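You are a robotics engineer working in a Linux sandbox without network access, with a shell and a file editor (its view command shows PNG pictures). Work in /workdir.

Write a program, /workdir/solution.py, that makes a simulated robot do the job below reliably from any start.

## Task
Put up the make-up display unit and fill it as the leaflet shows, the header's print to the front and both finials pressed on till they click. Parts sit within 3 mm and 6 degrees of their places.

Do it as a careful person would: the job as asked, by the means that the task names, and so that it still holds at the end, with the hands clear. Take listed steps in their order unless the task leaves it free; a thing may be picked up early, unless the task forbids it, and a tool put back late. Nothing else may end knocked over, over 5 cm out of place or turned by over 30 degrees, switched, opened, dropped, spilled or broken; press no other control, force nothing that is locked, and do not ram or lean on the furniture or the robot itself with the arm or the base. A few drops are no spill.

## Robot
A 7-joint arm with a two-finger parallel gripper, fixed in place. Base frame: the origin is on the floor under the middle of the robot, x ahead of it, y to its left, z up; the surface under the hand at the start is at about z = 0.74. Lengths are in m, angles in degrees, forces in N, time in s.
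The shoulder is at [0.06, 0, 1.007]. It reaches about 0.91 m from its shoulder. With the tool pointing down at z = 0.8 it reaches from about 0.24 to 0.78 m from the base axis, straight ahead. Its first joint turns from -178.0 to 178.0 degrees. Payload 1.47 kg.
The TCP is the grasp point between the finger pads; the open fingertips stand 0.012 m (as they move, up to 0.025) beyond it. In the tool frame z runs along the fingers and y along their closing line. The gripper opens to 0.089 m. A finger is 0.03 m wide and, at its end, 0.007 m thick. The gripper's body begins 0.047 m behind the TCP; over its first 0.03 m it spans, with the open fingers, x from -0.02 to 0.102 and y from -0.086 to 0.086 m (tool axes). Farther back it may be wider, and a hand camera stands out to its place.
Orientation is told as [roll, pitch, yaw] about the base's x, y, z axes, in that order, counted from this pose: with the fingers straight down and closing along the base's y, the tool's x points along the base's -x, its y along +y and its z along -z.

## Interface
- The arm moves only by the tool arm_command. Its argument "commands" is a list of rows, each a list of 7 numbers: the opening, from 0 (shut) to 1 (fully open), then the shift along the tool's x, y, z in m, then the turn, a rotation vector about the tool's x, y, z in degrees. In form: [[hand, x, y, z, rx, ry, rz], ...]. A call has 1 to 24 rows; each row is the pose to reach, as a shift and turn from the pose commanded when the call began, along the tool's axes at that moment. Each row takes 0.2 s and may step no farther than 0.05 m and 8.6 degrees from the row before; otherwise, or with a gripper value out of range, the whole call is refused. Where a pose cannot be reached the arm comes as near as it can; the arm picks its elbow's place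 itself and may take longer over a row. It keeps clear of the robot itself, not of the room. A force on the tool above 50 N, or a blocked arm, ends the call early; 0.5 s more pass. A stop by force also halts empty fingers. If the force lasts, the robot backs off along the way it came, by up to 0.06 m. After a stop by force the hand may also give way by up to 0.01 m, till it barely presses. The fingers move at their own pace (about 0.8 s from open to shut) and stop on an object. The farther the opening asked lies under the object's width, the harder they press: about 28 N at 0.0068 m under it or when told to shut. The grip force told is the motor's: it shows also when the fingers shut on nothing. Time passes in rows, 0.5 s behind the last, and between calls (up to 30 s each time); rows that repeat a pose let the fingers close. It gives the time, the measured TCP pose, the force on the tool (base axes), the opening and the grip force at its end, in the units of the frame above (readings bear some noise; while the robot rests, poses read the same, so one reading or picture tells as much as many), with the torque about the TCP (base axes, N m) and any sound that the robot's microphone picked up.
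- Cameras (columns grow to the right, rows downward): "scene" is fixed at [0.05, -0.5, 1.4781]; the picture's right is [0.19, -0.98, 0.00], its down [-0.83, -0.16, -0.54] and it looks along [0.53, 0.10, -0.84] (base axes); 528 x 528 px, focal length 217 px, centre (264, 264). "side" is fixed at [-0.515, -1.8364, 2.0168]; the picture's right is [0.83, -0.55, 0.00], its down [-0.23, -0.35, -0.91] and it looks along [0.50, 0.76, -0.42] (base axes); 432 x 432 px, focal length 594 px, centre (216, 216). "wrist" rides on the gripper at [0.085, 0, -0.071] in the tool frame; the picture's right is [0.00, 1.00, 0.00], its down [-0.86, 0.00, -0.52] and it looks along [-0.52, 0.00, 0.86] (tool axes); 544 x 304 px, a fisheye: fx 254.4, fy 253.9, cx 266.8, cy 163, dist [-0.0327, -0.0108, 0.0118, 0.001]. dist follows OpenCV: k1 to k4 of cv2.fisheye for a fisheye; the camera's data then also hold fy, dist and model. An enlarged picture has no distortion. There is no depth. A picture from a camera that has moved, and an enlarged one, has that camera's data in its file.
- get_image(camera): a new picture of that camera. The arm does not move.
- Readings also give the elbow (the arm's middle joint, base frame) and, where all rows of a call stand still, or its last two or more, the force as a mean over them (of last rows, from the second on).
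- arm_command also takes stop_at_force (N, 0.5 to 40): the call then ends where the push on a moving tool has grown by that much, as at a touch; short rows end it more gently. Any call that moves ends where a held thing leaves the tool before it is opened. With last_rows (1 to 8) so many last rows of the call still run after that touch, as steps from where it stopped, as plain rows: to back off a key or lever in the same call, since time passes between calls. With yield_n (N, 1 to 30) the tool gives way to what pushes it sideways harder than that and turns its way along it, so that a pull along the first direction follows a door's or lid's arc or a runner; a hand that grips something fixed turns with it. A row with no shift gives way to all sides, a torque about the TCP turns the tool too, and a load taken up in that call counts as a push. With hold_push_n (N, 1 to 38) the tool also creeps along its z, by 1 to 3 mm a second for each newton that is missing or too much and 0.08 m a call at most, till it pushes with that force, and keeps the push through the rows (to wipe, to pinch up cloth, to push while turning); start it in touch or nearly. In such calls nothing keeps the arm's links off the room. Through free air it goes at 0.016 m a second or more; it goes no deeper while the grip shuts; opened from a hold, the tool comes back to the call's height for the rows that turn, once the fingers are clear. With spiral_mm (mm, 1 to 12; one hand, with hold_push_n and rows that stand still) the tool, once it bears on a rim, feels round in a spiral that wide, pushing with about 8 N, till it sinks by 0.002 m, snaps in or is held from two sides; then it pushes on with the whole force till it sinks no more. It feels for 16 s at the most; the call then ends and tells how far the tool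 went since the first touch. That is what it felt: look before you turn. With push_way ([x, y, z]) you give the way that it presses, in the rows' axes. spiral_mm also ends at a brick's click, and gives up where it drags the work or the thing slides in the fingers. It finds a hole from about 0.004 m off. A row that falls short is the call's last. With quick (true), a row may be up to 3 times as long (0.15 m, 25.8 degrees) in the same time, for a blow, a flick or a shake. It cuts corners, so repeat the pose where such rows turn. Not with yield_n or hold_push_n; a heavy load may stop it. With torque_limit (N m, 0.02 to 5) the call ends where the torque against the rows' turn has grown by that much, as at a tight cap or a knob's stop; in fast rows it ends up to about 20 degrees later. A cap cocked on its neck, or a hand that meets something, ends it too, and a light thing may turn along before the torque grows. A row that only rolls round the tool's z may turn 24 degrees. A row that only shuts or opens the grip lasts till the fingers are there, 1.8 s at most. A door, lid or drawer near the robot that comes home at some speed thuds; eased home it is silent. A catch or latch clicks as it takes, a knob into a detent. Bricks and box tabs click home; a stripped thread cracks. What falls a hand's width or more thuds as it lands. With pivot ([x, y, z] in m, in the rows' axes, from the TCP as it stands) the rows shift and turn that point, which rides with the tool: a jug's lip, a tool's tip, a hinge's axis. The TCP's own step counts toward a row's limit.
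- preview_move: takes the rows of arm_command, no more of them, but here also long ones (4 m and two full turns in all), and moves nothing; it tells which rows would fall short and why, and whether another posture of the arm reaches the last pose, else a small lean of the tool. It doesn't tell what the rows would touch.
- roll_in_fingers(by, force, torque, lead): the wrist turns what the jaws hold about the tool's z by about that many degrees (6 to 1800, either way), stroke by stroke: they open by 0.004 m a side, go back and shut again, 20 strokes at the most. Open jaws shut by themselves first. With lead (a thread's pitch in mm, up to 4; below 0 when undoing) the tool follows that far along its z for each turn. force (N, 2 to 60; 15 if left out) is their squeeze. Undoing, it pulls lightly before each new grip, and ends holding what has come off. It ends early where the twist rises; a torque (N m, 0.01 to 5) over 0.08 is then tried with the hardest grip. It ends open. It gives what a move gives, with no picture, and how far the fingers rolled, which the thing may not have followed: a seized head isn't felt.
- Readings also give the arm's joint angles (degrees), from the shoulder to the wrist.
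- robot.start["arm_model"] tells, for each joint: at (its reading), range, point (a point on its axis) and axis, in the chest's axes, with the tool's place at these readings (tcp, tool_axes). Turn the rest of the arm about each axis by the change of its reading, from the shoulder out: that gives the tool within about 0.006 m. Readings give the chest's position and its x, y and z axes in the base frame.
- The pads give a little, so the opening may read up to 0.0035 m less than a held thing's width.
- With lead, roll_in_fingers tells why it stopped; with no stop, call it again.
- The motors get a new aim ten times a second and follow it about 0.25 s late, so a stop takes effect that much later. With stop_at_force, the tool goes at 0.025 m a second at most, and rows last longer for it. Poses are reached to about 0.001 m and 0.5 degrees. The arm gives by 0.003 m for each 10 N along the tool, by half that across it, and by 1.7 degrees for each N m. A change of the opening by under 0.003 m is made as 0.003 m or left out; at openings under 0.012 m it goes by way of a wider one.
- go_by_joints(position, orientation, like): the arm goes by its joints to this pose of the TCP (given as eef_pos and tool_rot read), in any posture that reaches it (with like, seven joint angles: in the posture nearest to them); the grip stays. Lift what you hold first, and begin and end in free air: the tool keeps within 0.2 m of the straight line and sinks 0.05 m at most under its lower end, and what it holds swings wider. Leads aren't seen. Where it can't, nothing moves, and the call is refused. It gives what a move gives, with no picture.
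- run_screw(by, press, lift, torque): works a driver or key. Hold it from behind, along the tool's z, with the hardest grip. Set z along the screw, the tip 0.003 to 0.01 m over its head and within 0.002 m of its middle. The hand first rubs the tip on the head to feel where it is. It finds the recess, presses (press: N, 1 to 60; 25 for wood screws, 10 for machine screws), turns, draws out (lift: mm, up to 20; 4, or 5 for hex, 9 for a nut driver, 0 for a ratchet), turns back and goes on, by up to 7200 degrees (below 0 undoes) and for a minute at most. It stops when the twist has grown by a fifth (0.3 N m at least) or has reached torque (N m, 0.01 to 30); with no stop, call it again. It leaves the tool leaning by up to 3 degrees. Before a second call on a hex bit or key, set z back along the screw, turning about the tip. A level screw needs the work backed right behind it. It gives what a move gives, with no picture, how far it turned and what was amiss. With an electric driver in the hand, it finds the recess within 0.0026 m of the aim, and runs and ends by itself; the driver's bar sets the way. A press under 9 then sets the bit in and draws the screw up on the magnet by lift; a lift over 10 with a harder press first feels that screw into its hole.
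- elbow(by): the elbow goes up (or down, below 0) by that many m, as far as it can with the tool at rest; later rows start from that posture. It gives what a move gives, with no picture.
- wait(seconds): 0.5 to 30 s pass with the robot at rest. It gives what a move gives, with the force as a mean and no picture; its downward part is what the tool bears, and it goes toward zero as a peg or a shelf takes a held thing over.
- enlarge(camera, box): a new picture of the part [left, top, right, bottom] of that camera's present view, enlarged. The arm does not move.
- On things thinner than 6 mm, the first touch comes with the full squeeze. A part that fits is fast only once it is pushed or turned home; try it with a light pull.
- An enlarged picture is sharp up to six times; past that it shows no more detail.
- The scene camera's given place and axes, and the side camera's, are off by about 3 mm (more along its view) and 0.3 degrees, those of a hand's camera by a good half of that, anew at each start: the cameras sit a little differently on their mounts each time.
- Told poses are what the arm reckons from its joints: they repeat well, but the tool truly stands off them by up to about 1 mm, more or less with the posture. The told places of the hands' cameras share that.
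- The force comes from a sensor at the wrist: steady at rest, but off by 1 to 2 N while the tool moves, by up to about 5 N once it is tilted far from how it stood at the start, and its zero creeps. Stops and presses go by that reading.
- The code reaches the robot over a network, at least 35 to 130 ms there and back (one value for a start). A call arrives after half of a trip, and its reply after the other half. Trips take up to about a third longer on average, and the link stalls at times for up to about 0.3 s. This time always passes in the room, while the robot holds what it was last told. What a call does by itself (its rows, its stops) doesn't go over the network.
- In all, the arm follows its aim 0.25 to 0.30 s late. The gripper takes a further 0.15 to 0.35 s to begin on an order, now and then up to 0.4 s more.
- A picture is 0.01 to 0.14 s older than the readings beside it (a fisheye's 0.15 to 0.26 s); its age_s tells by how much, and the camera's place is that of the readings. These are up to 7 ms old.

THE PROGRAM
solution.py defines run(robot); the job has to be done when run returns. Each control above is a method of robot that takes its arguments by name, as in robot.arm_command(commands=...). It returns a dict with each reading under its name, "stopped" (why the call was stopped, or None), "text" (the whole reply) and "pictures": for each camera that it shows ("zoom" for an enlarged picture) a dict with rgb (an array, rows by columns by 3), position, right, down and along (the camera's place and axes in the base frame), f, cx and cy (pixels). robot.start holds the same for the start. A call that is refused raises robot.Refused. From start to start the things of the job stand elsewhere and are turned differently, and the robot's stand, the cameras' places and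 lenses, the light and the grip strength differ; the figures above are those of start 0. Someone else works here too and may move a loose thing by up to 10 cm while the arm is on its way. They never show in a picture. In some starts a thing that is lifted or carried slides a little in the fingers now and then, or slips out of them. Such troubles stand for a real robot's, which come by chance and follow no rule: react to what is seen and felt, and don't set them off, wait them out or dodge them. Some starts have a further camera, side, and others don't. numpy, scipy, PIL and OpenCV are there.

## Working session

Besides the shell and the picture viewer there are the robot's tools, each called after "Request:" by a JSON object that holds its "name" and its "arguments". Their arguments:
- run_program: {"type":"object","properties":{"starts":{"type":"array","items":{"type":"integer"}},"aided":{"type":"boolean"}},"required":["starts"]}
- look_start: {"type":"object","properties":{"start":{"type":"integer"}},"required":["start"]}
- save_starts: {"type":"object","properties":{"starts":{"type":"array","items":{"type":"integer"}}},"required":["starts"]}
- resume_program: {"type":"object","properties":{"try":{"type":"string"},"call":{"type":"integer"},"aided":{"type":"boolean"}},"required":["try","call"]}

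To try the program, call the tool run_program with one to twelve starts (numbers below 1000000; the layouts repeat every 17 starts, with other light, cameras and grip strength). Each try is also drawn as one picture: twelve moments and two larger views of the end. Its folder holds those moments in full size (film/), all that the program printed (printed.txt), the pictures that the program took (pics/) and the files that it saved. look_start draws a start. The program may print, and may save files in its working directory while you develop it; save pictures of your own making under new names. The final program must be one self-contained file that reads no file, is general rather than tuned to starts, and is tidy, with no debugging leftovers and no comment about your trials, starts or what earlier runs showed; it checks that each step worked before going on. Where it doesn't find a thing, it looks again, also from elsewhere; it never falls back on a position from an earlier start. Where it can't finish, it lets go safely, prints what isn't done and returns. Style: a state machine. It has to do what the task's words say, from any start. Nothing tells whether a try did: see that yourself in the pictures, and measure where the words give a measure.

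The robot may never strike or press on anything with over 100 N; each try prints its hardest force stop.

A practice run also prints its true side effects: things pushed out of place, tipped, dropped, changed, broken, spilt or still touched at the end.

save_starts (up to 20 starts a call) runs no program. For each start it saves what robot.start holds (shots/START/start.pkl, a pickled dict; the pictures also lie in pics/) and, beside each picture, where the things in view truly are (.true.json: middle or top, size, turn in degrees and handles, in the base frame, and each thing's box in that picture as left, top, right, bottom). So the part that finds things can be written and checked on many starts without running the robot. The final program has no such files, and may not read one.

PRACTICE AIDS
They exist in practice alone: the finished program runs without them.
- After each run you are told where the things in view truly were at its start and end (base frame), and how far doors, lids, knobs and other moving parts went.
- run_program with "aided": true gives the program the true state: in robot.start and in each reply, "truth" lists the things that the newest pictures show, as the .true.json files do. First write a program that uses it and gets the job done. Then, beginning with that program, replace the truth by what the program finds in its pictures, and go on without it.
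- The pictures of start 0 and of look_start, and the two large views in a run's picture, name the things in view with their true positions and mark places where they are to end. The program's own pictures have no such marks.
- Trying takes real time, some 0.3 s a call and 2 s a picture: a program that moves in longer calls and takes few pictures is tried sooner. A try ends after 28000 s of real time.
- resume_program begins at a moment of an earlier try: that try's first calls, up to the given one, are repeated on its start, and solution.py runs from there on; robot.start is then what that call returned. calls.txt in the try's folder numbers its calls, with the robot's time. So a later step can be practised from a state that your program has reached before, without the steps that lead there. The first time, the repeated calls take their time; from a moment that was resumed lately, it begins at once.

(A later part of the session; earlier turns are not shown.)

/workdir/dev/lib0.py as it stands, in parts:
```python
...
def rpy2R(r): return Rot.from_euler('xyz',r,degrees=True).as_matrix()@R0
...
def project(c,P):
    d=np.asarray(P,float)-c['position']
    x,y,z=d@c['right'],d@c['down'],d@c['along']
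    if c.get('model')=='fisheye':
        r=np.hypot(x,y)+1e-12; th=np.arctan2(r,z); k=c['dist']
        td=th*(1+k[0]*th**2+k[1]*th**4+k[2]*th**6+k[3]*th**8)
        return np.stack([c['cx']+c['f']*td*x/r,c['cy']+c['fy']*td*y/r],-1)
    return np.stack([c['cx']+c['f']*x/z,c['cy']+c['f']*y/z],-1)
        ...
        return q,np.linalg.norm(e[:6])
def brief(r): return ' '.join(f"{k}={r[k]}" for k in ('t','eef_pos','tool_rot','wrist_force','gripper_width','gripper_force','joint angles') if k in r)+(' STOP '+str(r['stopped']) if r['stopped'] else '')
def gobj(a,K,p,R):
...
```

```bash
cd /workdir; cat runs/004_start0/printed.txt | sed 's/wrist_force/F/; s/gripper_//g; s/joint angles/q/; s/eef_pos/p/'
```

```text
gobj [-3.040e+01 -1.530e+01  0.000e+00  1.077e+02 -1.000e-01  8.770e+01
 -3.040e+01] 0.0 t=5.6 p=[0.3999, -0.1997, 1.1197] tool_rot=[0.1, 0.2, 179.9] F=[0.1, 0.2, -0.3] width=0.0888 force=0.0 q=[-29.9, -15.6, -0.5, 108.0, -0.2, 87.4, -30.2]
t: 5.6
p: [0.3999, -0.1997, 1.1197]
tool_rot: [0.1, 0.2, 179.9]
F: [0.1, 0.2, -0.3]
moment: [-0.03, 0.02, 0.01]
width: 0.0888
force: 0.0
q: [-29.9, -15.6, -0.5, 108.0, -0.2, 87.4, -30.2]
elbow: [0.035, 0.014, 1.3029]
chest position: [-0.0001, -0.0001, 1.007]
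chest axes: [[1.0, 0.0, 0.0], [0.0, 1.0, 0.0], [0.0, 0.0, 1.0]]
t=6.7 p=[0.4, -0.1997, 1.1198] tool_rot=[0.2, 0.2, 179.9] F=[0.0, 0.3, -0.2] width=0.0888 force=0.0 q=[-29.9, -15.6, -0.4, 108.0, -0.2, 87.4, -30.1]
t=7.8 p=[0.4, -0.1997, 1.1198] tool_rot=[0.2, 0.2, 179.9] F=[0.0, 0.2, -0.2] width=0.0888 force=0.0 q=[-29.9, -15.6, -0.4, 108.0, -0.2, 87.4, -30.1]
t=8.9 p=[0.4, -0.1998, 1.1198] tool_rot=[0.2, 0.2, 179.8] F=[0.0, 0.3, -0.2] width=0.0888 force=0.1 q=[-29.9, -15.6, -0.4, 108.0, -0.2, 87.4, -30.1]
cmd [ 0.4003 -0.2     1.12  ] t=9.7 p=[0.4, -0.1998, 1.1198] tool_rot=[0.2, 0.2, 179.8] F=[0.1, 0.3, -0.2] width=0.0888 force=0.1 q=[-29.9, -15.6, -0.4, 108.0, -0.2, 87.4, -30.1]
t=10.8 p=[0.4, -0.1997, 1.1198] tool_rot=[0.2, 0.2, 179.9] F=[-0.1, 0.3, -0.1] width=0.0888 force=0.0 q=[-29.9, -15.6, -0.4, 108.0, -0.2, 87.4, -30.1]
cmd [ 0.4006 -0.2     1.12  ] t=11.7 p=[0.4, -0.1997, 1.1198] tool_rot=[0.2, 0.2, 179.9] F=[0.0, 0.3, -0.1] width=0.0888 force=0.1 q=[-29.9, -15.6, -0.4, 108.0, -0.2, 87.4, -30.1]
t=12.8 p=[0.4, -0.1997, 1.1198] tool_rot=[0.2, 0.2, 179.9] F=[0.0, 0.3, -0.1] width=0.0888 force=0.0 q=[-29.9, -15.6, -0.4, 108.0, -0.2, 87.4, -30.1]
cmd [ 0.4009 -0.2     1.12  ] t=13.6 p=[0.4012, -0.1993, 1.1199] tool_rot=[0.1, 0.2, 179.9] F=[0.1, 0.0, -0.1] width=0.0888 force=0.0 q=[-29.8, -15.4, -0.4, 107.8, -0.1, 87.4, -30.0]
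t=14.7 p=[0.4011, -0.1994, 1.12] tool_rot=[0.2, 0.2, 179.9] F=[0.0, 0.0, -0.2] width=0.0888 force=0.1 q=[-29.8, -15.4, -0.4, 107.8, -0.1, 87.4, -30.0]
cmd [ 0.4006 -0.2     1.12  ] t=15.5 p=[0.4011, -0.1994, 1.12] tool_rot=[0.2, 0.2, 179.9] F=[0.0, 0.0, -0.2] width=0.0888 force=0.0 q=[-29.8, -15.4, -0.4, 107.8, -0.1, 87.4, -30.0]
t=16.6 p=[0.4011, -0.1994, 1.12] tool_rot=[0.2, 0.2, 179.9] F=[0.0, 0.0, -0.1] width=0.0888 force=0.1 q=[-29.8, -15.4, -0.4, 107.8, -0.1, 87.4, -30.0]
cmd [ 0.4003 -0.2     1.12  ] t=17.4 p=[0.4, -0.1996, 1.1203] tool_rot=[0.2, 0.2, 179.8] F=[0.2, 0.1, -0.2] width=0.0888 force=0.0 q=[-29.9, -15.6, -0.5, 108.0, -0.2, 87.4, -30.1]
t=18.5 p=[0.4, -0.1995, 1.1202] tool_rot=[0.1, 0.2, 179.9] F=[0.2, 0.1, 0.0] width=0.0888 force=0.1 q=[-29.9, -15.6, -0.4, 108.0, -0.2, 87.4, -30.1]
cmd [0.6, -0.45, 1.0] 90 t=22.4 p=[0.5817, -0.428, 1.0093] tool_rot=[0.1, 0.1, 97.6] F=[-0.1, 0.0, 0.3] width=0.0888 force=0.1 q=[-37.4, 56.5, -8.3, 24.5, 6.9, 99.3, 41.5]
    t=23.5 p=[0.5817, -0.4279, 1.0094] tool_rot=[0.1, 0.1, 97.6] F=[0.0, 0.0, 0.3] width=0.0888 force=0.1 q=[-37.4, 56.5, -8.3, 24.6, 6.9, 99.2, 41.5]
    t=24.6 p=[0.5818, -0.4279, 1.0094] tool_rot=[0.1, 0.1, 97.6] F=[-0.2, 0.0, 0.3] width=0.0888 force=0.0 q=[-37.4, 56.5, -8.3, 24.6, 6.9, 99.2, 41.5]
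cmd [0.65, 0.4, 1.0] 270 t=31.6 p=[0.5208, 0.4211, 1.0102] tool_rot=[-0.1, 0.0, -82.8] F=[-0.4, 0.1, -0.3] width=0.0888 force=0.1 q=[19.6, 36.2, 37.0, 65.8, -20.9, 84.4, -44.2]
    t=32.7 p=[0.5207, 0.4211, 1.01] tool_rot=[-0.1, -0.1, -82.8] F=[-0.3, 0.0, -0.2] width=0.0888 force=0.1 q=[19.6, 36.2, 37.1, 65.8, -20.9, 84.4, -44.2]
    t=33.8 p=[0.5207, 0.4211, 1.01] tool_rot=[-0.1, -0.1, -82.8] F=[-0.3, 0.0, -0.2] width=0.0888 force=0.0 q=[19.6, 36.2, 37.1, 65.8, -20.9, 84.4, -44.2]
cmd [0.35, 0.3, 1.0] 120 t=39.8 p=[0.2356, 0.2825, 1.0087] tool_rot=[-0.3, 0.0, 127.6] F=[-0.1, 0.0, 0.0] width=0.0888 force=0.0 q=[12.0, -37.2, 36.7, 136.0, 21.8, 76.1, 89.7]
    t=40.9 p=[0.236, 0.2828, 1.009] tool_rot=[-0.2, -0.1, 127.8] F=[-0.1, -0.1, 0.0] width=0.0888 force=0.0 q=[11.9, -37.0, 36.6, 135.8, 21.8, 76.1, 89.5]
    t=42.0 p=[0.236, 0.2828, 1.009] tool_rot=[-0.2, -0.1, 127.8] F=[-0.2, -0.1, 0.1] width=0.0888 force=0.1 q=[11.9, -37.0, 36.6, 135.8, 21.8, 76.1, 89.5]
cmd [0.7, -0.1, 1.1] 270 t=47.3 p=[0.6355, -0.0679, 1.1087] tool_rot=[0.0, 0.0, -82.5] F=[0.3, 0.0, -0.3] width=0.0888 force=0.1 q=[-0.6, 24.3, -9.2, 61.7, 3.8, 94.3, -106.3]
    t=48.4 p=[0.6355, -0.0679, 1.1087] tool_rot=[0.2, 0.1, -82.5] F=[-0.3, 0.1, -0.1] width=0.0888 force=0.0 q=[-0.6, 24.0, -9.2, 62.1, 3.9, 94.0, -106.3]
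    t=49.5 p=[0.6355, -0.0679, 1.1088] tool_rot=[0.2, 0.1, -82.5] F=[-0.3, 0.0, -0.1] width=0.0888 force=0.0 q=[-0.6, 24.0, -9.2, 62.1, 3.9, 94.0, -106.3]
cmd [0.35, -0.35, 1.0] 60 t=56.5 p=[0.3209, -0.3612, 1.0087] tool_rot=[0.0, -0.3, 67.4] F=[0.3, 0.1, -0.2] width=0.0888 force=0.1 q=[-22.0, -6.9, -30.7, 116.5, -3.5, 69.6, 61.2]
    t=57.6 p=[0.3213, -0.361, 1.009] tool_rot=[0.0, -0.2, 67.7] F=[0.0, -0.1, -0.1] width=0.0888 force=0.2 q=[-22.0, -6.9, -30.6, 116.5, -3.6, 69.6, 61.2]
    t=58.7 p=[0.3213, -0.361, 1.009] tool_rot=[0.0, -0.2, 67.7] F=[0.1, 0.0, -0.1] width=0.0888 force=0.0 q=[-22.0, -6.9, -30.6, 116.5, -3.6, 69.6, 61.2]
cmd [0.55, 0, 1.05] 180 t=63.1 p=[0.4737, 0.0121, 1.0594] tool_rot=[-0.1, -0.2, -172.4] F=[-0.6, -0.3, 0.0] width=0.0888 force=0.1 q=[13.1, -12.8, -10.2, 114.9, -2.2, 77.8, -4.0]
    t=64.2 p=[0.4736, 0.0122, 1.0592] tool_rot=[-0.2, -0.1, -172.5] F=[-0.4, 0.0, -0.1] width=0.0888 force=0.1 q=[13.1, -12.8, -10.2, 115.1, -2.1, 77.7, -3.9]
    t=65.4 p=[0.4736, 0.0122, 1.0592] tool_rot=[-0.2, -0.1, -172.5] F=[-0.5, -0.1, -0.2] width=0.0888 force=0.1 q=[13.1, -12.8, -10.2, 115.1, -2.1, 77.7, -3.9]
x [ 2.81293411e-03 -5.72785823e+01 -1.69324911e+02]
gobj [-47.6  19.4  -0.   84.7 -48.6 107.2 -59.8] 0.0 t=67.3 p=[0.2231, -0.4671, 1.0926] tool_rot=[-0.4, -57.1, -169.1] F=[0.0, -0.1, 0.0] width=0.0888 force=0.1 q=[-46.1, 19.5, -2.1, 84.5, -47.9, 107.0, -60.4]
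t=69.8 p=[0.2233, -0.4669, 1.0924] tool_rot=[-0.2, -57.2, -169.1] F=[0.0, -0.1, -0.1] width=0.0888 force=0.0 q=[-46.1, 19.3, -2.1, 84.8, -48.0, 106.9, -60.3]
x1 0.57 ['stopped', 'text', '4.40 times; it has an f, cx and cy of its own', 'pictures']
t=72.9 p=[0.2233, -0.4669, 1.0925] tool_rot=[-0.2, -57.2, -169.2] F=[0.0, 0.0, -0.2] width=0.0669 force=0.1 q=[-46.1, 19.3, -2.1, 84.8, -48.0, 106.9, -60.3]
x0.75 0.43 ['stopped', 'text', '4.40 times; it has an f, cx and cy of its own', 'pictures']
t=75.8 p=[0.2233, -0.4669, 1.0925] tool_rot=[-0.2, -57.2, -169.2] F=[0.0, 0.0, -0.1] width=0.0488 force=0.0 q=[-46.1, 19.3, -2.1, 84.8, -48.0, 106.9, -60.3]
x0.55 0.61 ['stopped', 'text', '4.40 times; it has an f, cx and cy of its own', 'pictures']
t=79.0 p=[0.2233, -0.4669, 1.0925] tool_rot=[-0.2, -57.2, -169.2] F=[-0.1, 0.1, -0.1] width=0.036 force=0.1 q=[-46.1, 19.3, -2.1, 84.8, -48.0, 106.9, -60.3]
x0.4 0.41 ['stopped', 'text', '4.40 times; it has an f, cx and cy of its own', 'pictures']
t=81.9 p=[0.2233, -0.4669, 1.0925] tool_rot=[-0.2, -57.2, -169.2] F=[0.0, 0.0, -0.1] width=0.02 force=0.2 q=[-46.1, 19.3, -2.1, 84.8, -48.0, 106.9, -60.3]
x0.22 0.52 ['stopped', 'text', '4.40 times; it has an f, cx and cy of its own', 'pictures']
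t=84.8 p=[0.2233, -0.4669, 1.0925] tool_rot=[-0.2, -57.2, -169.2] F=[0.0, 0.0, -0.1] width=0.0 force=22.7 q=[-46.1, 19.3, -2.1, 84.8, -48.0, 106.9, -60.3]
x0 0.44 ['stopped', 'text', '4.40 times; it has an f, cx and cy of its own', 'pictures']
xfar 0.47 ['stopped', 'text', '2.03 times; it has an f, cx and cy of its own', 'pictures']
y [5.72785823e+01 1.52054517e-03 1.00677455e+02]
gobj [-47.7  19.4  -0.   84.6 -48.6 107.4  30.1] 0.0 t=87.6 p=[0.2233, -0.4668, 1.0928] tool_rot=[57.1, 0.0, 100.5] F=[-0.2, -0.2, -0.2] width=0.0 force=22.2 q=[-46.2, 19.3, -1.9, 84.7, -47.9, 107.0, 29.9]
t=91.0 p=[0.2232, -0.4668, 1.0927] tool_rot=[57.1, -0.1, 100.5] F=[-0.2, -0.1, -0.3] width=0.0888 force=0.0 q=[-46.2, 19.3, -1.9, 84.7, -47.9, 107.0, 29.8]
y1 0.42 ['stopped', 'text', '4.40 times; it has an f, cx and cy of its own', 'pictures']
t=94.8 p=[0.2233, -0.4668, 1.0926] tool_rot=[57.1, -0.1, 100.6] F=[-0.2, -0.1, -0.3] width=0.02 force=0.1 q=[-46.2, 19.3, -1.9, 84.7, -47.9, 107.0, 29.8]
y0.22 0.4 ['stopped', 'text', '4.40 times; it has an f, cx and cy of its own', 'pictures']
yfar 0.39 ['stopped', 'text', '2.03 times; it has an f, cx and cy of its own', 'pictures']
64.04239225387573
```

```bash
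cd /workdir; cat > dev/grid.py <<'E'
import pickle,sys,numpy as np,cv2
sys.path.insert(0,'dev')
from lib0 import *
o=pickle.load(open('runs/004_start0/out.pkl','rb'))
def rect(k,ax,ext=(-0.1,0.11,-0.12,0.04),s=3600):
    c=o[k]; l=c['last']; p=np.array(l['eef_pos']); R=rpy2R(l['tool_rot'])
    a=np.arange(ext[0],ext[1],1/s); z=np.arange(ext[2],ext[3],1/s)
    A,Z=np.meshgrid(a,z); P=p+A[...,None]*R[:,ax]+Z[...,None]*R[:,2]
    uv=project(c,P).astype(np.float32)
    im=cv2.remap(c['rgb'],uv[...,0]-.5,uv[...,1]-.5,cv2.INTER_CUBIC)
    im=(255*(im/255.)**0.6).astype(np.uint8)
    for v in np.arange(-0.3,0.3,0.02):
        x=int(round((v-ext[0])*s)); y=int(round((v-ext[2])*s)); col=(255,0,0) if abs(v)<1e-6 else (0,255,255)
        cv2.line(im,(x,0),(x,9999),col,1); cv2.line(im,(0,y),(9999,y),col,1)
        cv2.putText(im,'%d'%round(v*1000),(x+2,10),0,0.35,(255,255,0)); cv2.putText(im,'%d'%round(v*1000),(2,y-2),0,0.35,(255,255,0))
    return im
M=np.vstack([np.hstack([rect('x1',1),rect('x0.55',1)]),np.hstack([rect('x0.22',1),rect('y0.22',0)])])
cv2.imwrite('v/a.png',M[...,::-1])
e=(-0.14,0.14,-0.3,0.04)
cv2.imwrite('v/b.png',np.hstack([rect('xfar',1,e,2200),rect('yfar',0,e,2200)])[...,::-1])
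E
python3 dev/grid.py
```

```text
(no output)
```

View /workdir/v/a.png

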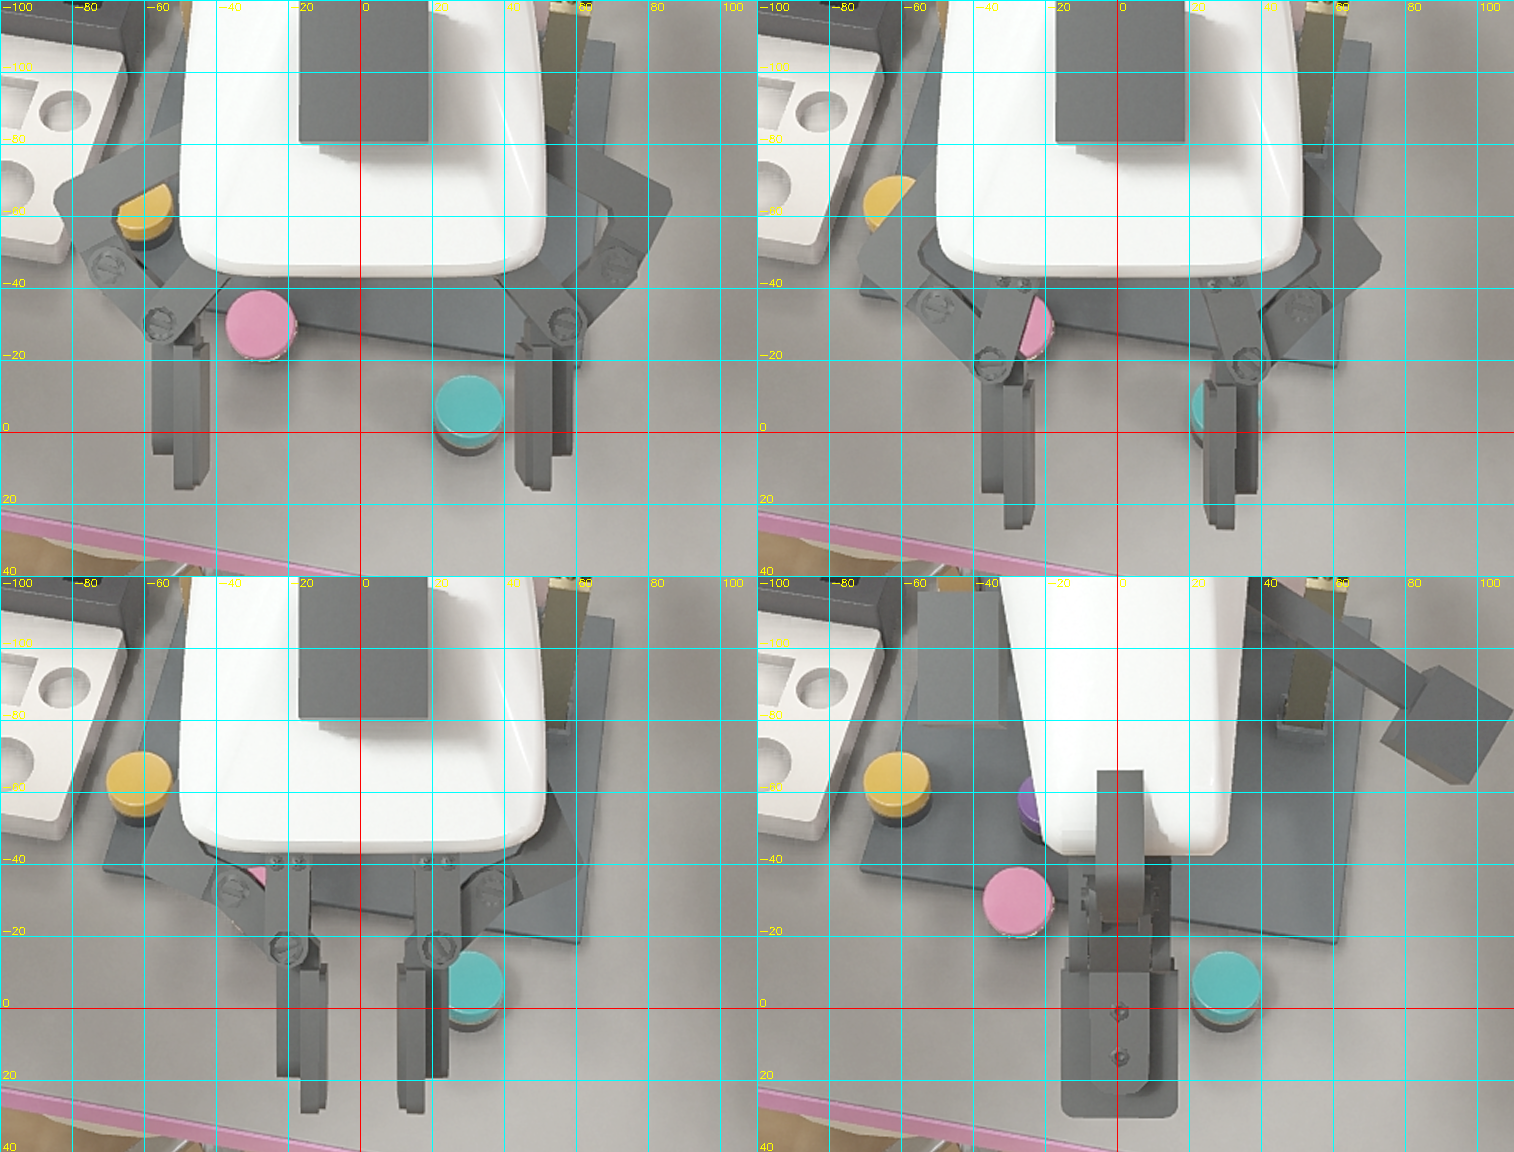

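View /workdir/v/b.png

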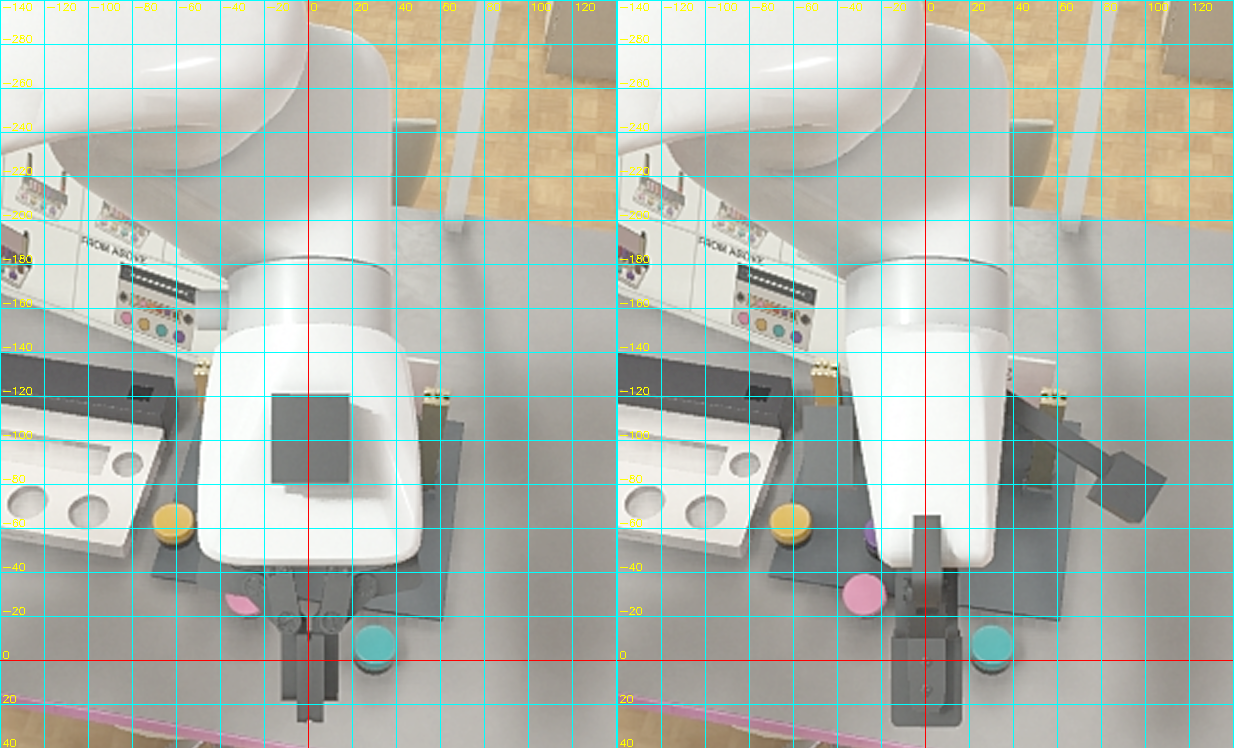

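```bash
cd /workdir; cat >> dev/lib0.py <<'E'
def ray(c,uv):
    uv=np.asarray(uv,float); x=(uv[...,0]-c['cx'])/c['f']; y=(uv[...,1]-c['cy'])/c.get('fy',c['f'])
    if c.get('model')=='fisheye':
        td=np.hypot(x,y)+1e-12; th=td.copy(); k=c['dist']
        for _ in range(10): th=td/(1+k[0]*th**2+k[1]*th**4+k[2]*th**6+k[3]*th**8)
        d=(np.sin(th)*x/td)[...,None]*c['right']+(np.sin(th)*y/td)[...,None]*c['down']+np.cos(th)[...,None]*c['along']
    else: d=x[...,None]*c['right']+y[...,None]*c['down']+c['along']
    return d/np.linalg.norm(d,axis=-1,keepdims=True)
def tri(obs):
    A=np.zeros((3,3));b=np.zeros(3)
    for c,uv in obs:
        d=ray(c,uv); M=np.eye(3)-np.outer(d,d); A+=M; b+=M@c['position']
    return np.linalg.solve(A,b)
def onz(c,uv,z):
    d=ray(c,uv); return c['position']+d*((z-c['position'][2])/d[...,2])[...,None]
E
python3 - <<'E'
import sys; sys.path.insert(0,'dev')
from lib0 import *
np.set_printoptions(precision=4,suppress=True)
s=pickle.load(open('shots/0/start.pkl','rb'))['pictures']; sc,si=s['scene'],s['side']
print(tri([(sc,(173,132.4)),(si,(257,195))]),tri([(sc,(261.4,156.6)),(si,(299,236.6))]),onz(si,(224.4,253.4),0.74))
o=pickle.load(open('runs/002_start0/out.pkl','rb'))
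f=544/750
print(onz(o['leafw4'],(544-280*f,544-(932-750)*f),0.74) , onz(o['leafw1'],(544-(1372-750)*f,544-(1145-750)*f),0.74), onz(o['leafw2'],(544-280*f,544-(932-750)*f),0.74))
print('header', tri([(sc,(50+983/5,120+492/5)),(si,(80+868/5,190+468/5))]),tri([(sc,(50+1225/5,120+522/5)),(si,(80+1040/5,190+585/5))]))
print(onz(sc,(50+1450/5,120+1050/5),0.74),onz(sc,(50+1448/5,120+378/5),0.74),onz(sc,(50+1243/5,120+368/5),0.74),onz(si,(80+42/5,190+303/5),0.74),onz(si,(80+685/5,190+120/5),0.74),onz(si,(80+790/5,190+200/5),0.74))
from PIL import Image
M=Image.new('RGB',(432*4,432*2))
for j,i in enumerate([1,3,4,6,8,11,13,15]):
    im=Image.open(f'shots/{i}/pics/000_scene.png').resize((432,432)); M.paste(im,(432*(j%4),432*(j//4)))
M.save('v/a.png')
E
```

```text
[0.97   0.0848 0.9855] [ 0.8484 -0.3391  0.9928] [0.8025 0.0921 0.74  ]
[1.5002 0.2736 0.74  ] [ 0.6915 -0.3098  0.74  ] [0.7961 0.1016 0.74  ]
header [ 0.6588 -0.3135  0.838 ] [ 0.6617 -0.5103  0.8407]
[ 0.3028 -0.7142  0.74  ] [ 0.9927 -0.7128  0.74  ] [ 0.9693 -0.5068  0.74  ] [0.3047 0.4521 0.74  ] [1.0063 0.46   0.74  ] [0.9895 0.2507 0.74  ]
```

View /workdir/v/a.png

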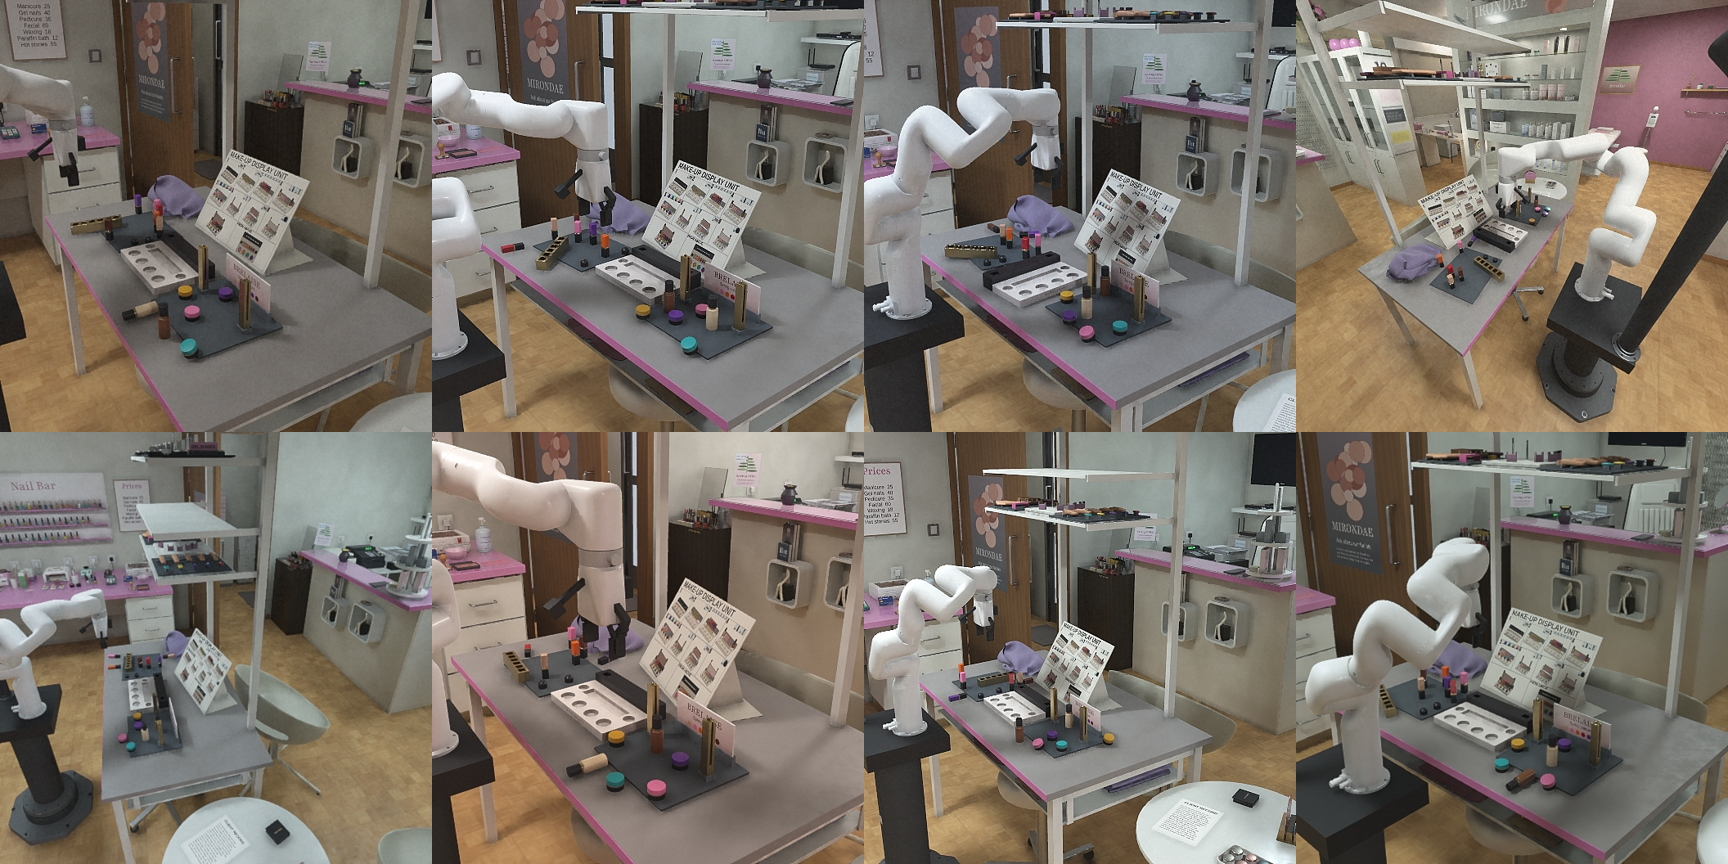

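```bash
cd /workdir; cat > dev/lib1.py <<'E'
import numpy as np, cv2, pickle, time
from scipy.spatial.transform import Rotation as Rot
R0=np.diag([-1.,1,-1]); UP=np.array([0,0,1.]); S=np.array([0.06,0,1.007])
CAMP=np.array([0.085,0,-0.071]); CAMR=np.array([[0,1.,0],[-.8555,0,-.5178],[-.5178,0,.8555]]).T
def unit(v): v=np.asarray(v,float); return v/np.maximum(np.linalg.norm(v,axis=-1,keepdims=True),1e-12)
def rpy2R(r): return Rot.from_euler('xyz',r,degrees=True).as_matrix()@R0
def R2rpy(R): return Rot.from_matrix(R@R0).as_euler('xyz',degrees=True)
def rz(a): return Rot.from_rotvec([0,0,a]).as_matrix()
def joints(p,R):
    z=R[...,2]; F=p-0.247*z-S; a5=unit(F*[1,1,0])
    L1,L2=np.hypot(.293,.0525),np.hypot(.3425,.0775); b1,b2=np.arctan2(.0525,.293),np.arctan2(.0775,.3425)
    for _ in range(12):
        u=unit(a5-np.sum(a5*z,-1,keepdims=True)*z); W=F-0.076*u
        d=np.linalg.norm(W,axis=-1); r=np.hypot(W[...,0],W[...,1]); q1=np.arctan2(W[...,1],W[...,0])
        q2=np.arctan2(r,W[...,2])-np.arccos(np.clip((L1*L1+d*d-L2*L2)/(2*L1*d),-1,1))-b1
        q4=np.arccos(np.clip((d*d-L1*L1-L2*L2)/(2*L1*L2),-1,1))+b1+b2
        a5=np.stack([np.sin(q2+q4)*np.cos(q1),np.sin(q2+q4)*np.sin(q1),np.cos(q2+q4)],-1)
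    a6=unit(np.cross(a5,z)); a4=np.stack([-np.sin(q1),np.cos(q1),0*q1],-1)
    q5=np.arctan2(np.sum(np.cross(a4,a6)*a5,-1),np.sum(a4*a6,-1)); q6=np.arccos(np.clip(np.sum(a5*z,-1),-1,1))
    q7=np.arctan2(-np.sum(u*R[...,1],-1),np.sum(u*R[...,0],-1))
    return np.degrees(np.stack([q1,q2,0*q1,q4,q5,q6,q7],-1)),d
def split(p,R):
    z=R[:,2]; ax=np.cross(-UP,z); t=unit(ax)*np.arctan2(np.linalg.norm(ax),-z[2])
    Q=Rot.from_rotvec(-t).as_matrix()@R; az=np.arctan2(p[1],p[0]-S[0])
    return t,az+(np.arctan2(-Q[0,1],Q[1,1])-az)%(2*np.pi)
def between(p0,Ra,p1,Rb,step=0.045,turn=8):
    t0,y0=split(p0,Ra); t1,y1=split(p1,Rb)
    n=max(1,int(np.ceil(max(np.linalg.norm(p1-p0)/step,np.degrees(np.linalg.norm(t1-t0)+abs(y1-y0))/turn))))
    s=np.arange(1,n+1)[:,None]/n
    return p0+s*(p1-p0),(Rot.from_rotvec(t0+s*(t1-t0))*Rot.from_rotvec((y0+s*(y1-y0))*UP)).as_matrix()@R0
def project(c,P):
    d=np.asarray(P,float)-c['position']
    x,y,z=d@c['right'],d@c['down'],d@c['along']
    if c.get('model')=='fisheye':
        r=np.hypot(x,y)+1e-12; th=np.arctan2(r,z); k=c['dist']
        td=th*(1+k[0]*th**2+k[1]*th**4+k[2]*th**6+k[3]*th**8)
        return np.stack([c['cx']+c['f']*td*x/r,c['cy']+c['fy']*td*y/r],-1)
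    return np.stack([c['cx']+c['f']*x/z,c['cy']+c['f']*y/z],-1)
def campose(C,T,head):
    """tool pose with the camera at C looking at T; head: direction of picture's up"""
    al=unit(np.array(T)-C); h=np.array([np.cos(head),np.sin(head),0]); dn=-unit(h-(h@al)*al)
    R=np.stack([np.cross(dn,al),dn,al],1)@CAMR.T
    return np.array(C)-R@CAMP,R
class Arm:
    def __init__(s,robot):
        s.r=robot; s.last=robot.start; s.hand=1.0; s.sync(); s.log=[]; s.out={}
    def sync(s):
        s.p=np.array(s.last['eef_pos']); s.R=rpy2R(s.last['tool_rot'])
    def rows(s,P,RR,**kw):
        for i in range(0,len(P),24):
            rows=[[s.hand,*map(float,s.R.T@(p-s.p)),*map(float,Rot.from_matrix(s.R.T@R).as_rotvec(degrees=True))] for p,R in zip(P[i:i+24],RR[i:i+24])]
            s.last=s.r.arm_command(commands=rows,**kw); s.p,s.R=P[i:i+24][-1],RR[i:i+24][-1]
            e=np.array(s.last['eef_pos'])-s.p; er=Rot.from_matrix(rpy2R(s.last['tool_rot'])@s.R.T).as_rotvec(degrees=True)
            s.log.append((s.p,s.R,e,er,s.last['joint angles'],joints(s.p,s.R),s.last['text']))
            if s.last['stopped'] or np.linalg.norm(e)>0.004 or np.linalg.norm(er)>2: s.sync(); return False
        return True
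    def move(s,p,R=None,hand=None,rest=1,**kw):
        if hand is not None: s.hand=hand
        P,RR=between(s.p,s.R,np.array(p,float),s.R if R is None else R)
        return s.rows(np.concatenate([P]+[P[-1:]]*rest),np.concatenate([RR]+[RR[-1:]]*rest),**kw)
    def jump(s,p,R):
        q,d=joints(np.array(p),R)
        s.last=s.r.go_by_joints(position=[float(x) for x in p],orientation=[float(x) for x in R2rpy(R)],like=[float(x) for x in q]); s.p,s.R=np.array(p,float),R
    def keep(s,name,c,r):
        c['tcp']=np.array(s.last['eef_pos']); c['R']=rpy2R(s.last['tool_rot']); c['w']=s.last['gripper_width']; c['truth']=r.get('truth'); s.out[name]=c; return c
    def wide(s,name):
        r=s.r.get_image(camera='wrist'); return s.keep(name,r['pictures']['wrist'],r)
    def zoom(s,name,P,half):
        c=dict(s.r.start['pictures']['wrist']); c['position']=s.p+s.R@CAMP; c['right'],c['down'],c['along']=(s.R@CAMR).T
        u,v=project(c,P); u=int(np.clip(u,half,544-half)); v=int(np.clip(v,half,304-half))
        r=s.r.enlarge(camera='wrist',box=[u-half,v-half,u+half,v+half]); return s.keep(name,r['pictures']['zoom'],r)
E
cat dev/lib1.py > solution.py; cat >> solution.py <<'E'
def run(robot):
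    a=Arm(robot); t0=time.time()
    a.move([a.p[0],a.p[1],1.1],rest=0) if False else a.rows(*[np.array(x) for x in zip(*[(a.p+UP*(1.1-a.p[2])*(i+1)/3,a.R) for i in range(3)])])
    az=np.arctan2(a.p[1],a.p[0]); a.jump(np.array([0.06+0.42*np.cos(az),0.42*np.sin(az),1.1]),rz(az+np.pi)@R0)
    views=[(0.42,y,0.52,y) for y in (-0.42,-0.14,0.14,0.40)]+[(0.68-0.25*y*y,y,0.60,y) for y in (0.38,0.14,-0.14,-0.40)]
    for i,(x,y,tx,ty) in enumerate(views):
        p,R=campose(np.array([x,y,1.14]),[tx,ty,0.74],0)
        a.move(p,R,rest=2); a.wide(f'w{i}'); a.zoom(f'z{i}',[tx,ty,0.74],140)
    p,R=campose(np.array([0.6,-0.05,1.14]),[0.85,-0.05,0.85],0); a.move(p,R,rest=2); a.zoom('leaf',[0.85,-0.05,0.85],150)
    pickle.dump((a.out,a.log,robot.start),open('out.pkl','wb')); print(time.time()-t0)
E
python3 - <<'E'
import sys; sys.path.insert(0,'/workdir/dev')
from lib1 import *
np.set_printoptions(precision=3,suppress=True)
print(joints(np.array([0.2233,-0.4669,1.0925]),rpy2R([-0.2,-57.2,-169.2])))
views=[(0.42,y,0.52,y) for y in (-0.42,-0.14,0.14,0.40)]+[(0.68-0.25*y*y,y,0.60,y) for y in (0.38,0.14,-0.14,-0.40)]
for x,y,tx,ty in views:
    p,R=campose(np.array([x,y,1.14]),[tx,ty,0.74],0); print(p,*joints(p,R))
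p,R=campose(np.array([0.6,-0.05,1.14]),[0.85,-0.05,0.85],0);print(p,*joints(p,R))
E
```

```text
(array([-47.69 ,  19.35 ,  -0.   ,  84.646, -48.491, 107.346, -59.948]), np.float64(0.5575906837749256))
[ 0.411 -0.42   1.03 ] [-62.576  -0.635  -0.    118.831  53.494  51.615 -93.618] 0.4362859134499282
[ 0.411 -0.14   1.03 ] [-27.619 -47.2    -0.    161.523  40.684  30.318 -56.868] 0.2346637381256895
[0.411 0.14  1.03 ] [ 27.619 -47.2     0.    161.523 -40.684  30.318  56.868] 0.2346637381256895
[0.411 0.4   1.03 ] [ 61.202  -3.956   0.    122.621 -53.875  50.363  93.184] 0.4202968779718042
[0.597 0.38  1.04 ] [ 39.911  20.876   0.     85.08  -19.047  55.94   48.126] 0.5563367641472194
[0.62  0.14  1.044] [ 15.763   4.292   0.    105.896  -7.131  50.192  19.385] 0.48728059093315174
[ 0.62  -0.14   1.044] [-15.763   4.292  -0.    105.896   7.131  50.192 -19.385] 0.48728059093315174
[ 0.594 -0.4    1.039] [-41.704  23.005  -0.     82.168  19.974  56.893 -50.044] 0.5646038698053658
[ 0.641 -0.05   1.037] [  -4.691   -2.485   -0.     124.956  162.546   15.025 -164.965] 0.41022292574354685
```

```bash
cd /workdir; python3 - <<'E'
import sys; sys.path.insert(0,'/workdir/dev')
from lib1 import *
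np.set_printoptions(precision=3,suppress=True)
V=[(0.47,-0.42,0.51,-0.42),(0.53,-0.14,0.53,-0.14),(0.53,0.14,0.53,0.14),(0.47,0.42,0.51,0.40),(0.72,0.38,0.62,0.34),(0.78,0.14,0.62,0.14),(0.78,-0.14,0.62,-0.14),(0.72,-0.40,0.60,-0.38)]
for x,y,tx,ty in V:
    p,R=campose(np.array([x,y,1.15]),[tx,ty,0.74],np.arctan2(y,x)*0.3); print(p,*joints(p,R))
p,R=campose(np.array([0.72,-0.05,1.15]),[0.80,-0.05,0.85],0);print(p,*joints(p,R))
E
cat dev/lib1.py > solution.py; cat >> solution.py <<'E'
def run(robot):
    a=Arm(robot); t0=time.time()
    a.rows(*[np.array(x) for x in zip(*[(a.p+UP*(1.1-a.p[2])*(i+1)/3,a.R) for i in range(3)])])
    az=np.arctan2(a.p[1],a.p[0]); a.jump(np.array([0.06+0.42*np.cos(az),0.42*np.sin(az),1.1]),rz(az+np.pi)@R0)
    V=[(0.47,-0.42,0.51,-0.42),(0.53,-0.14,0.53,-0.14),(0.53,0.14,0.53,0.14),(0.47,0.42,0.51,0.40),(0.72,0.38,0.62,0.34),(0.78,0.14,0.62,0.14),(0.78,-0.14,0.62,-0.14),(0.72,-0.40,0.60,-0.38)]
    for i,(x,y,tx,ty) in enumerate(V):
        p,R=campose(np.array([x,y,1.15]),[tx,ty,0.74],np.arctan2(y,x)*0.3)
        a.move(p,R,rest=2); a.wide(f'w{i}'); a.zoom(f'z{i}',[tx,ty,0.74],140)
    p,R=campose(np.array([0.72,-0.05,1.15]),[0.80,-0.05,0.85],0); a.move(p,R,rest=2); a.zoom('leaf',[0.82,-0.05,0.85],150)
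    pickle.dump((a.out,a.log,robot.start),open('out.pkl','wb')); print(time.time()-t0)
E
```

```text
[ 0.445 -0.412  1.042] [-53.628  -1.538  -0.    117.32   37.284  41.945 -64.029] 0.44253555615978896
[ 0.494 -0.137  1.045] [-20.009 -25.163  -0.    140.032  13.786  35.677 -24.681] 0.3414785294939799
[0.494 0.137 1.045] [ 20.009 -25.163   0.    140.032 -13.786  35.677  24.681] 0.3414785294939799
[0.445 0.407 1.043] [ 54.153  -1.244   0.    116.27  -37.604  45.068  62.756] 0.4468313028807272
[0.661 0.366 1.058] [ 34.701  39.751   0.     50.285 -10.744  76.417  27.121] 0.6305241146273856
[0.708 0.138 1.065] [12.149 32.347  0.    59.047 -0.407 78.645  9.244] 0.6170497784123342
[ 0.708 -0.138  1.065] [-12.149  32.347  -0.     59.047   0.407  78.645  -9.244] 0.6170497784123342
[ 0.657 -0.39   1.06 ] [-35.409  47.113  -0.     36.732   6.769  83.142 -26.706] 0.6441420370619018
[ 0.712 -0.05   1.04 ] [ -3.278   9.186  -0.    115.059  13.775   9.967 -19.75 ] 0.4517439533045424
```

Request:
{"name": "run_program", "arguments": {"starts": [4,5,8]}}

```text
start 4: the program ran to its end; ended at 28 s after 28 calls; force stops 0; side effects: none; picture: runs/005_start4/film.png
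truly, at the start (base frame, m): tester unit base middle [0.435, -0.079, 0.763], turned 5.0 degrees; lipstick rail middle [0.371, 0.23, 0.764], turned 135.0 degrees; beige tester lipstick middle [0.512, 0.258, 0.785], turned -129.0 degrees; pink tester lipstick middle [0.557, 0.101, 0.785], turned -33.0 degrees; orange tester lipstick middle [0.512, 0.213, 0.785], turned -37.0 degrees; red tester lipstick middle [0.507, 0.098, 0.785], turned 32.0 degrees; purple tester lipstick middle [0.633, 0.278, 0.751], turned -118.0 degrees; brown tester lipstick middle [0.566, 0.426, 0.749], turned -1.0 degrees; pink shadow pot middle [0.356, -0.435, 0.758], turned 124.0 degrees; gold shadow pot middle [0.432, -0.241, 0.76], turned -44.0 degrees; teal shadow pot middle [0.438, -0.466, 0.76], turned -177.0 degrees; purple shadow pot middle [0.368, -0.342, 0.76], turned 9.0 degrees; light foundation bottle middle [0.421, -0.348, 0.792], turned 91.0 degrees; dark foundation bottle middle [0.546, -0.272, 0.792], turned -3.0 degrees; grooved post middle [0.507, -0.26, 0.818], turned -90.0 degrees; grooved post middle [0.507, -0.46, 0.818], turned -90.0 degrees
truly, at the end (base frame, m): tester unit base middle [0.435, -0.079, 0.763], turned 5.0 degrees; lipstick rail middle [0.371, 0.23, 0.764], turned 135.0 degrees; beige tester lipstick middle [0.512, 0.258, 0.785], turned -129.0 degrees; pink tester lipstick middle [0.557, 0.101, 0.785], turned -33.0 degrees; orange tester lipstick middle [0.512, 0.213, 0.785], turned -37.0 degrees; red tester lipstick middle [0.507, 0.098, 0.785], turned 32.0 degrees; purple tester lipstick middle [0.633, 0.278, 0.751], turned -118.0 degrees; brown tester lipstick middle [0.566, 0.426, 0.749], turned -1.0 degrees; pink shadow pot middle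 [0.356, -0.435, 0.758], turned 124.0 degrees; gold shadow pot middle [0.432, -0.241, 0.76], turned -44.0 degrees; teal shadow pot middle [0.438, -0.466, 0.76], turned -177.0 degrees; purple shadow pot middle [0.368, -0.342, 0.76], turned 9.0 degrees; light foundation bottle middle [0.421, -0.348, 0.792], turned 91.0 degrees; dark foundation bottle middle [0.546, -0.272, 0.792], turned -3.0 degrees; grooved post middle [0.507, -0.26, 0.818], turned -90.0 degrees; grooved post middle [0.507, -0.46, 0.818], turned -90.0 degrees
25.73454475402832

start 5: the program ran to its end; ended at 27 s after 28 calls; force stops 0; side effects: none; picture: runs/005_start5/film.png
truly, at the start (base frame, m): tester unit base middle [0.54, -0.069, 0.763], turned -93.0 degrees; lipstick rail middle [0.468, 0.338, 0.764], turned 95.0 degrees; beige tester lipstick middle [0.607, 0.099, 0.785], turned -11.0 degrees; pink tester lipstick middle [0.532, 0.103, 0.785], turned -175.0 degrees; orange tester lipstick middle [0.348, 0.173, 0.749], turned 9.0 degrees; red tester lipstick middle [0.672, 0.347, 0.768], turned -81.0 degrees; purple tester lipstick middle [0.663, 0.257, 0.777], turned 128.0 degrees; brown tester lipstick middle [0.577, 0.134, 0.785], turned -2.0 degrees; pink shadow pot middle [0.39, -0.345, 0.752], turned -155.0 degrees; gold shadow pot middle [0.512, -0.256, 0.76], turned 162.0 degrees; teal shadow pot middle [0.525, -0.394, 0.76], turned 176.0 degrees; purple shadow pot middle [0.509, -0.321, 0.76], turned 180.0 degrees; light foundation bottle middle [0.453, -0.316, 0.792], turned 150.0 degrees; dark foundation bottle middle [0.59, -0.334, 0.792], turned -11.0 degrees; grooved post middle [0.557, -0.26, 0.818], turned -90.0 degrees; grooved post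 middle [0.557, -0.46, 0.818], turned -90.0 degrees
truly, at the end (base frame, m): tester unit base middle [0.54, -0.069, 0.763], turned -93.0 degrees; lipstick rail middle [0.468, 0.338, 0.764], turned 95.0 degrees; beige tester lipstick middle [0.607, 0.099, 0.785], turned -11.0 degrees; pink tester lipstick middle [0.532, 0.103, 0.785], turned -175.0 degrees; orange tester lipstick middle [0.348, 0.173, 0.749], turned 9.0 degrees; red tester lipstick middle [0.672, 0.347, 0.768], turned -81.0 degrees; purple tester lipstick middle [0.663, 0.257, 0.777], turned 128.0 degrees; brown tester lipstick middle [0.577, 0.134, 0.785], turned -2.0 degrees; pink shadow pot middle [0.39, -0.345, 0.752], turned -155.0 degrees; gold shadow pot middle [0.512, -0.256, 0.76], turned 162.0 degrees; teal shadow pot middle [0.525, -0.394, 0.76], turned 176.0 degrees; purple shadow pot middle [0.509, -0.321, 0.76], turned 180.0 degrees; light foundation bottle middle [0.453, -0.316, 0.792], turned 150.0 degrees; dark foundation bottle middle [0.59, -0.334, 0.792], turned -11.0 degrees; grooved post middle [0.557, -0.26, 0.818], turned -90.0 degrees; grooved post middle [0.557, -0.46, 0.818], turned -90.0 degrees
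26.44493865966797

start 8: the program ran to its end; ended at 28 s after 28 calls; force stops 0; side effects: none; picture: runs/005_start8/film.png
truly, at the start (base frame, m): tester unit base middle [0.632, -0.02, 0.763], turned -90.0 degrees; lipstick rail middle [0.551, 0.308, 0.764], turned -94.0 degrees; beige tester lipstick middle [0.798, 0.328, 0.754], turned -101.0 degrees; pink tester lipstick middle [0.465, 0.426, 0.749], turned 152.0 degrees; orange tester lipstick middle [0.464, 0.296, 0.749], turned -95.0 degrees; red tester lipstick middle [0.665, 0.228, 0.785], turned 58.0 degrees; purple tester lipstick middle [0.732, 0.231, 0.785], turned -174.0 degrees; brown tester lipstick middle [0.618, 0.255, 0.785], turned 133.0 degrees; pink shadow pot middle [0.492, -0.33, 0.752], turned -37.0 degrees; gold shadow pot middle [0.567, -0.208, 0.76], turned -90.0 degrees; teal shadow pot middle [0.526, -0.4, 0.76], turned -12.0 degrees; purple shadow pot middle [0.567, -0.276, 0.76], turned -90.0 degrees; light foundation bottle middle [0.593, -0.352, 0.792], turned -98.0 degrees; dark foundation bottle middle [0.658, -0.306, 0.792], turned 105.0 degrees; grooved post middle [0.657, -0.21, 0.818], turned -90.0 degrees; grooved post middle [0.657, -0.41, 0.818], turned -90.0 degrees
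truly, at the end (base frame, m): tester unit base middle [0.632, -0.02, 0.763], turned -90.0 degrees; lipstick rail middle [0.551, 0.308, 0.764], turned -94.0 degrees; beige tester lipstick middle [0.798, 0.328, 0.754], turned -101.0 degrees; pink tester lipstick middle [0.465, 0.426, 0.749], turned 152.0 degrees; orange tester lipstick middle [0.464, 0.296, 0.749], turned -95.0 degrees; red tester lipstick middle [0.665, 0.228, 0.785], turned 58.0 degrees; purple tester lipstick middle [0.732, 0.231, 0.785], turned -174.0 degrees; brown tester lipstick middle [0.618, 0.255, 0.785], turned 133.0 degrees; pink shadow pot middle [0.492, -0.33, 0.752], turned -37.0 degrees; gold shadow pot middle [0.567, -0.208, 0.76], turned -90.0 degrees; teal shadow pot middle [0.526, -0.4, 0.76], turned -12.0 degrees; purple shadow pot middle [0.567, -0.276, 0.76], turned -90.0 degrees; light foundation bottle middle [0.593, -0.352, 0.792], turned -98.0 degrees; dark foundation bottle middle [0.658, -0.306, 0.792], turned 105.0 degrees; grooved post middle [0.657, -0.21, 0.818], turned -90.0 degrees; grooved post middle [0.657, -0.41, 0.818], turned -90.0 degrees
26.460294723510742
```

```bash
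cd /workdir; ls runs
```

```text
002_start0
003_start0
004_start0
005_start4
005_start5
005_start8
```

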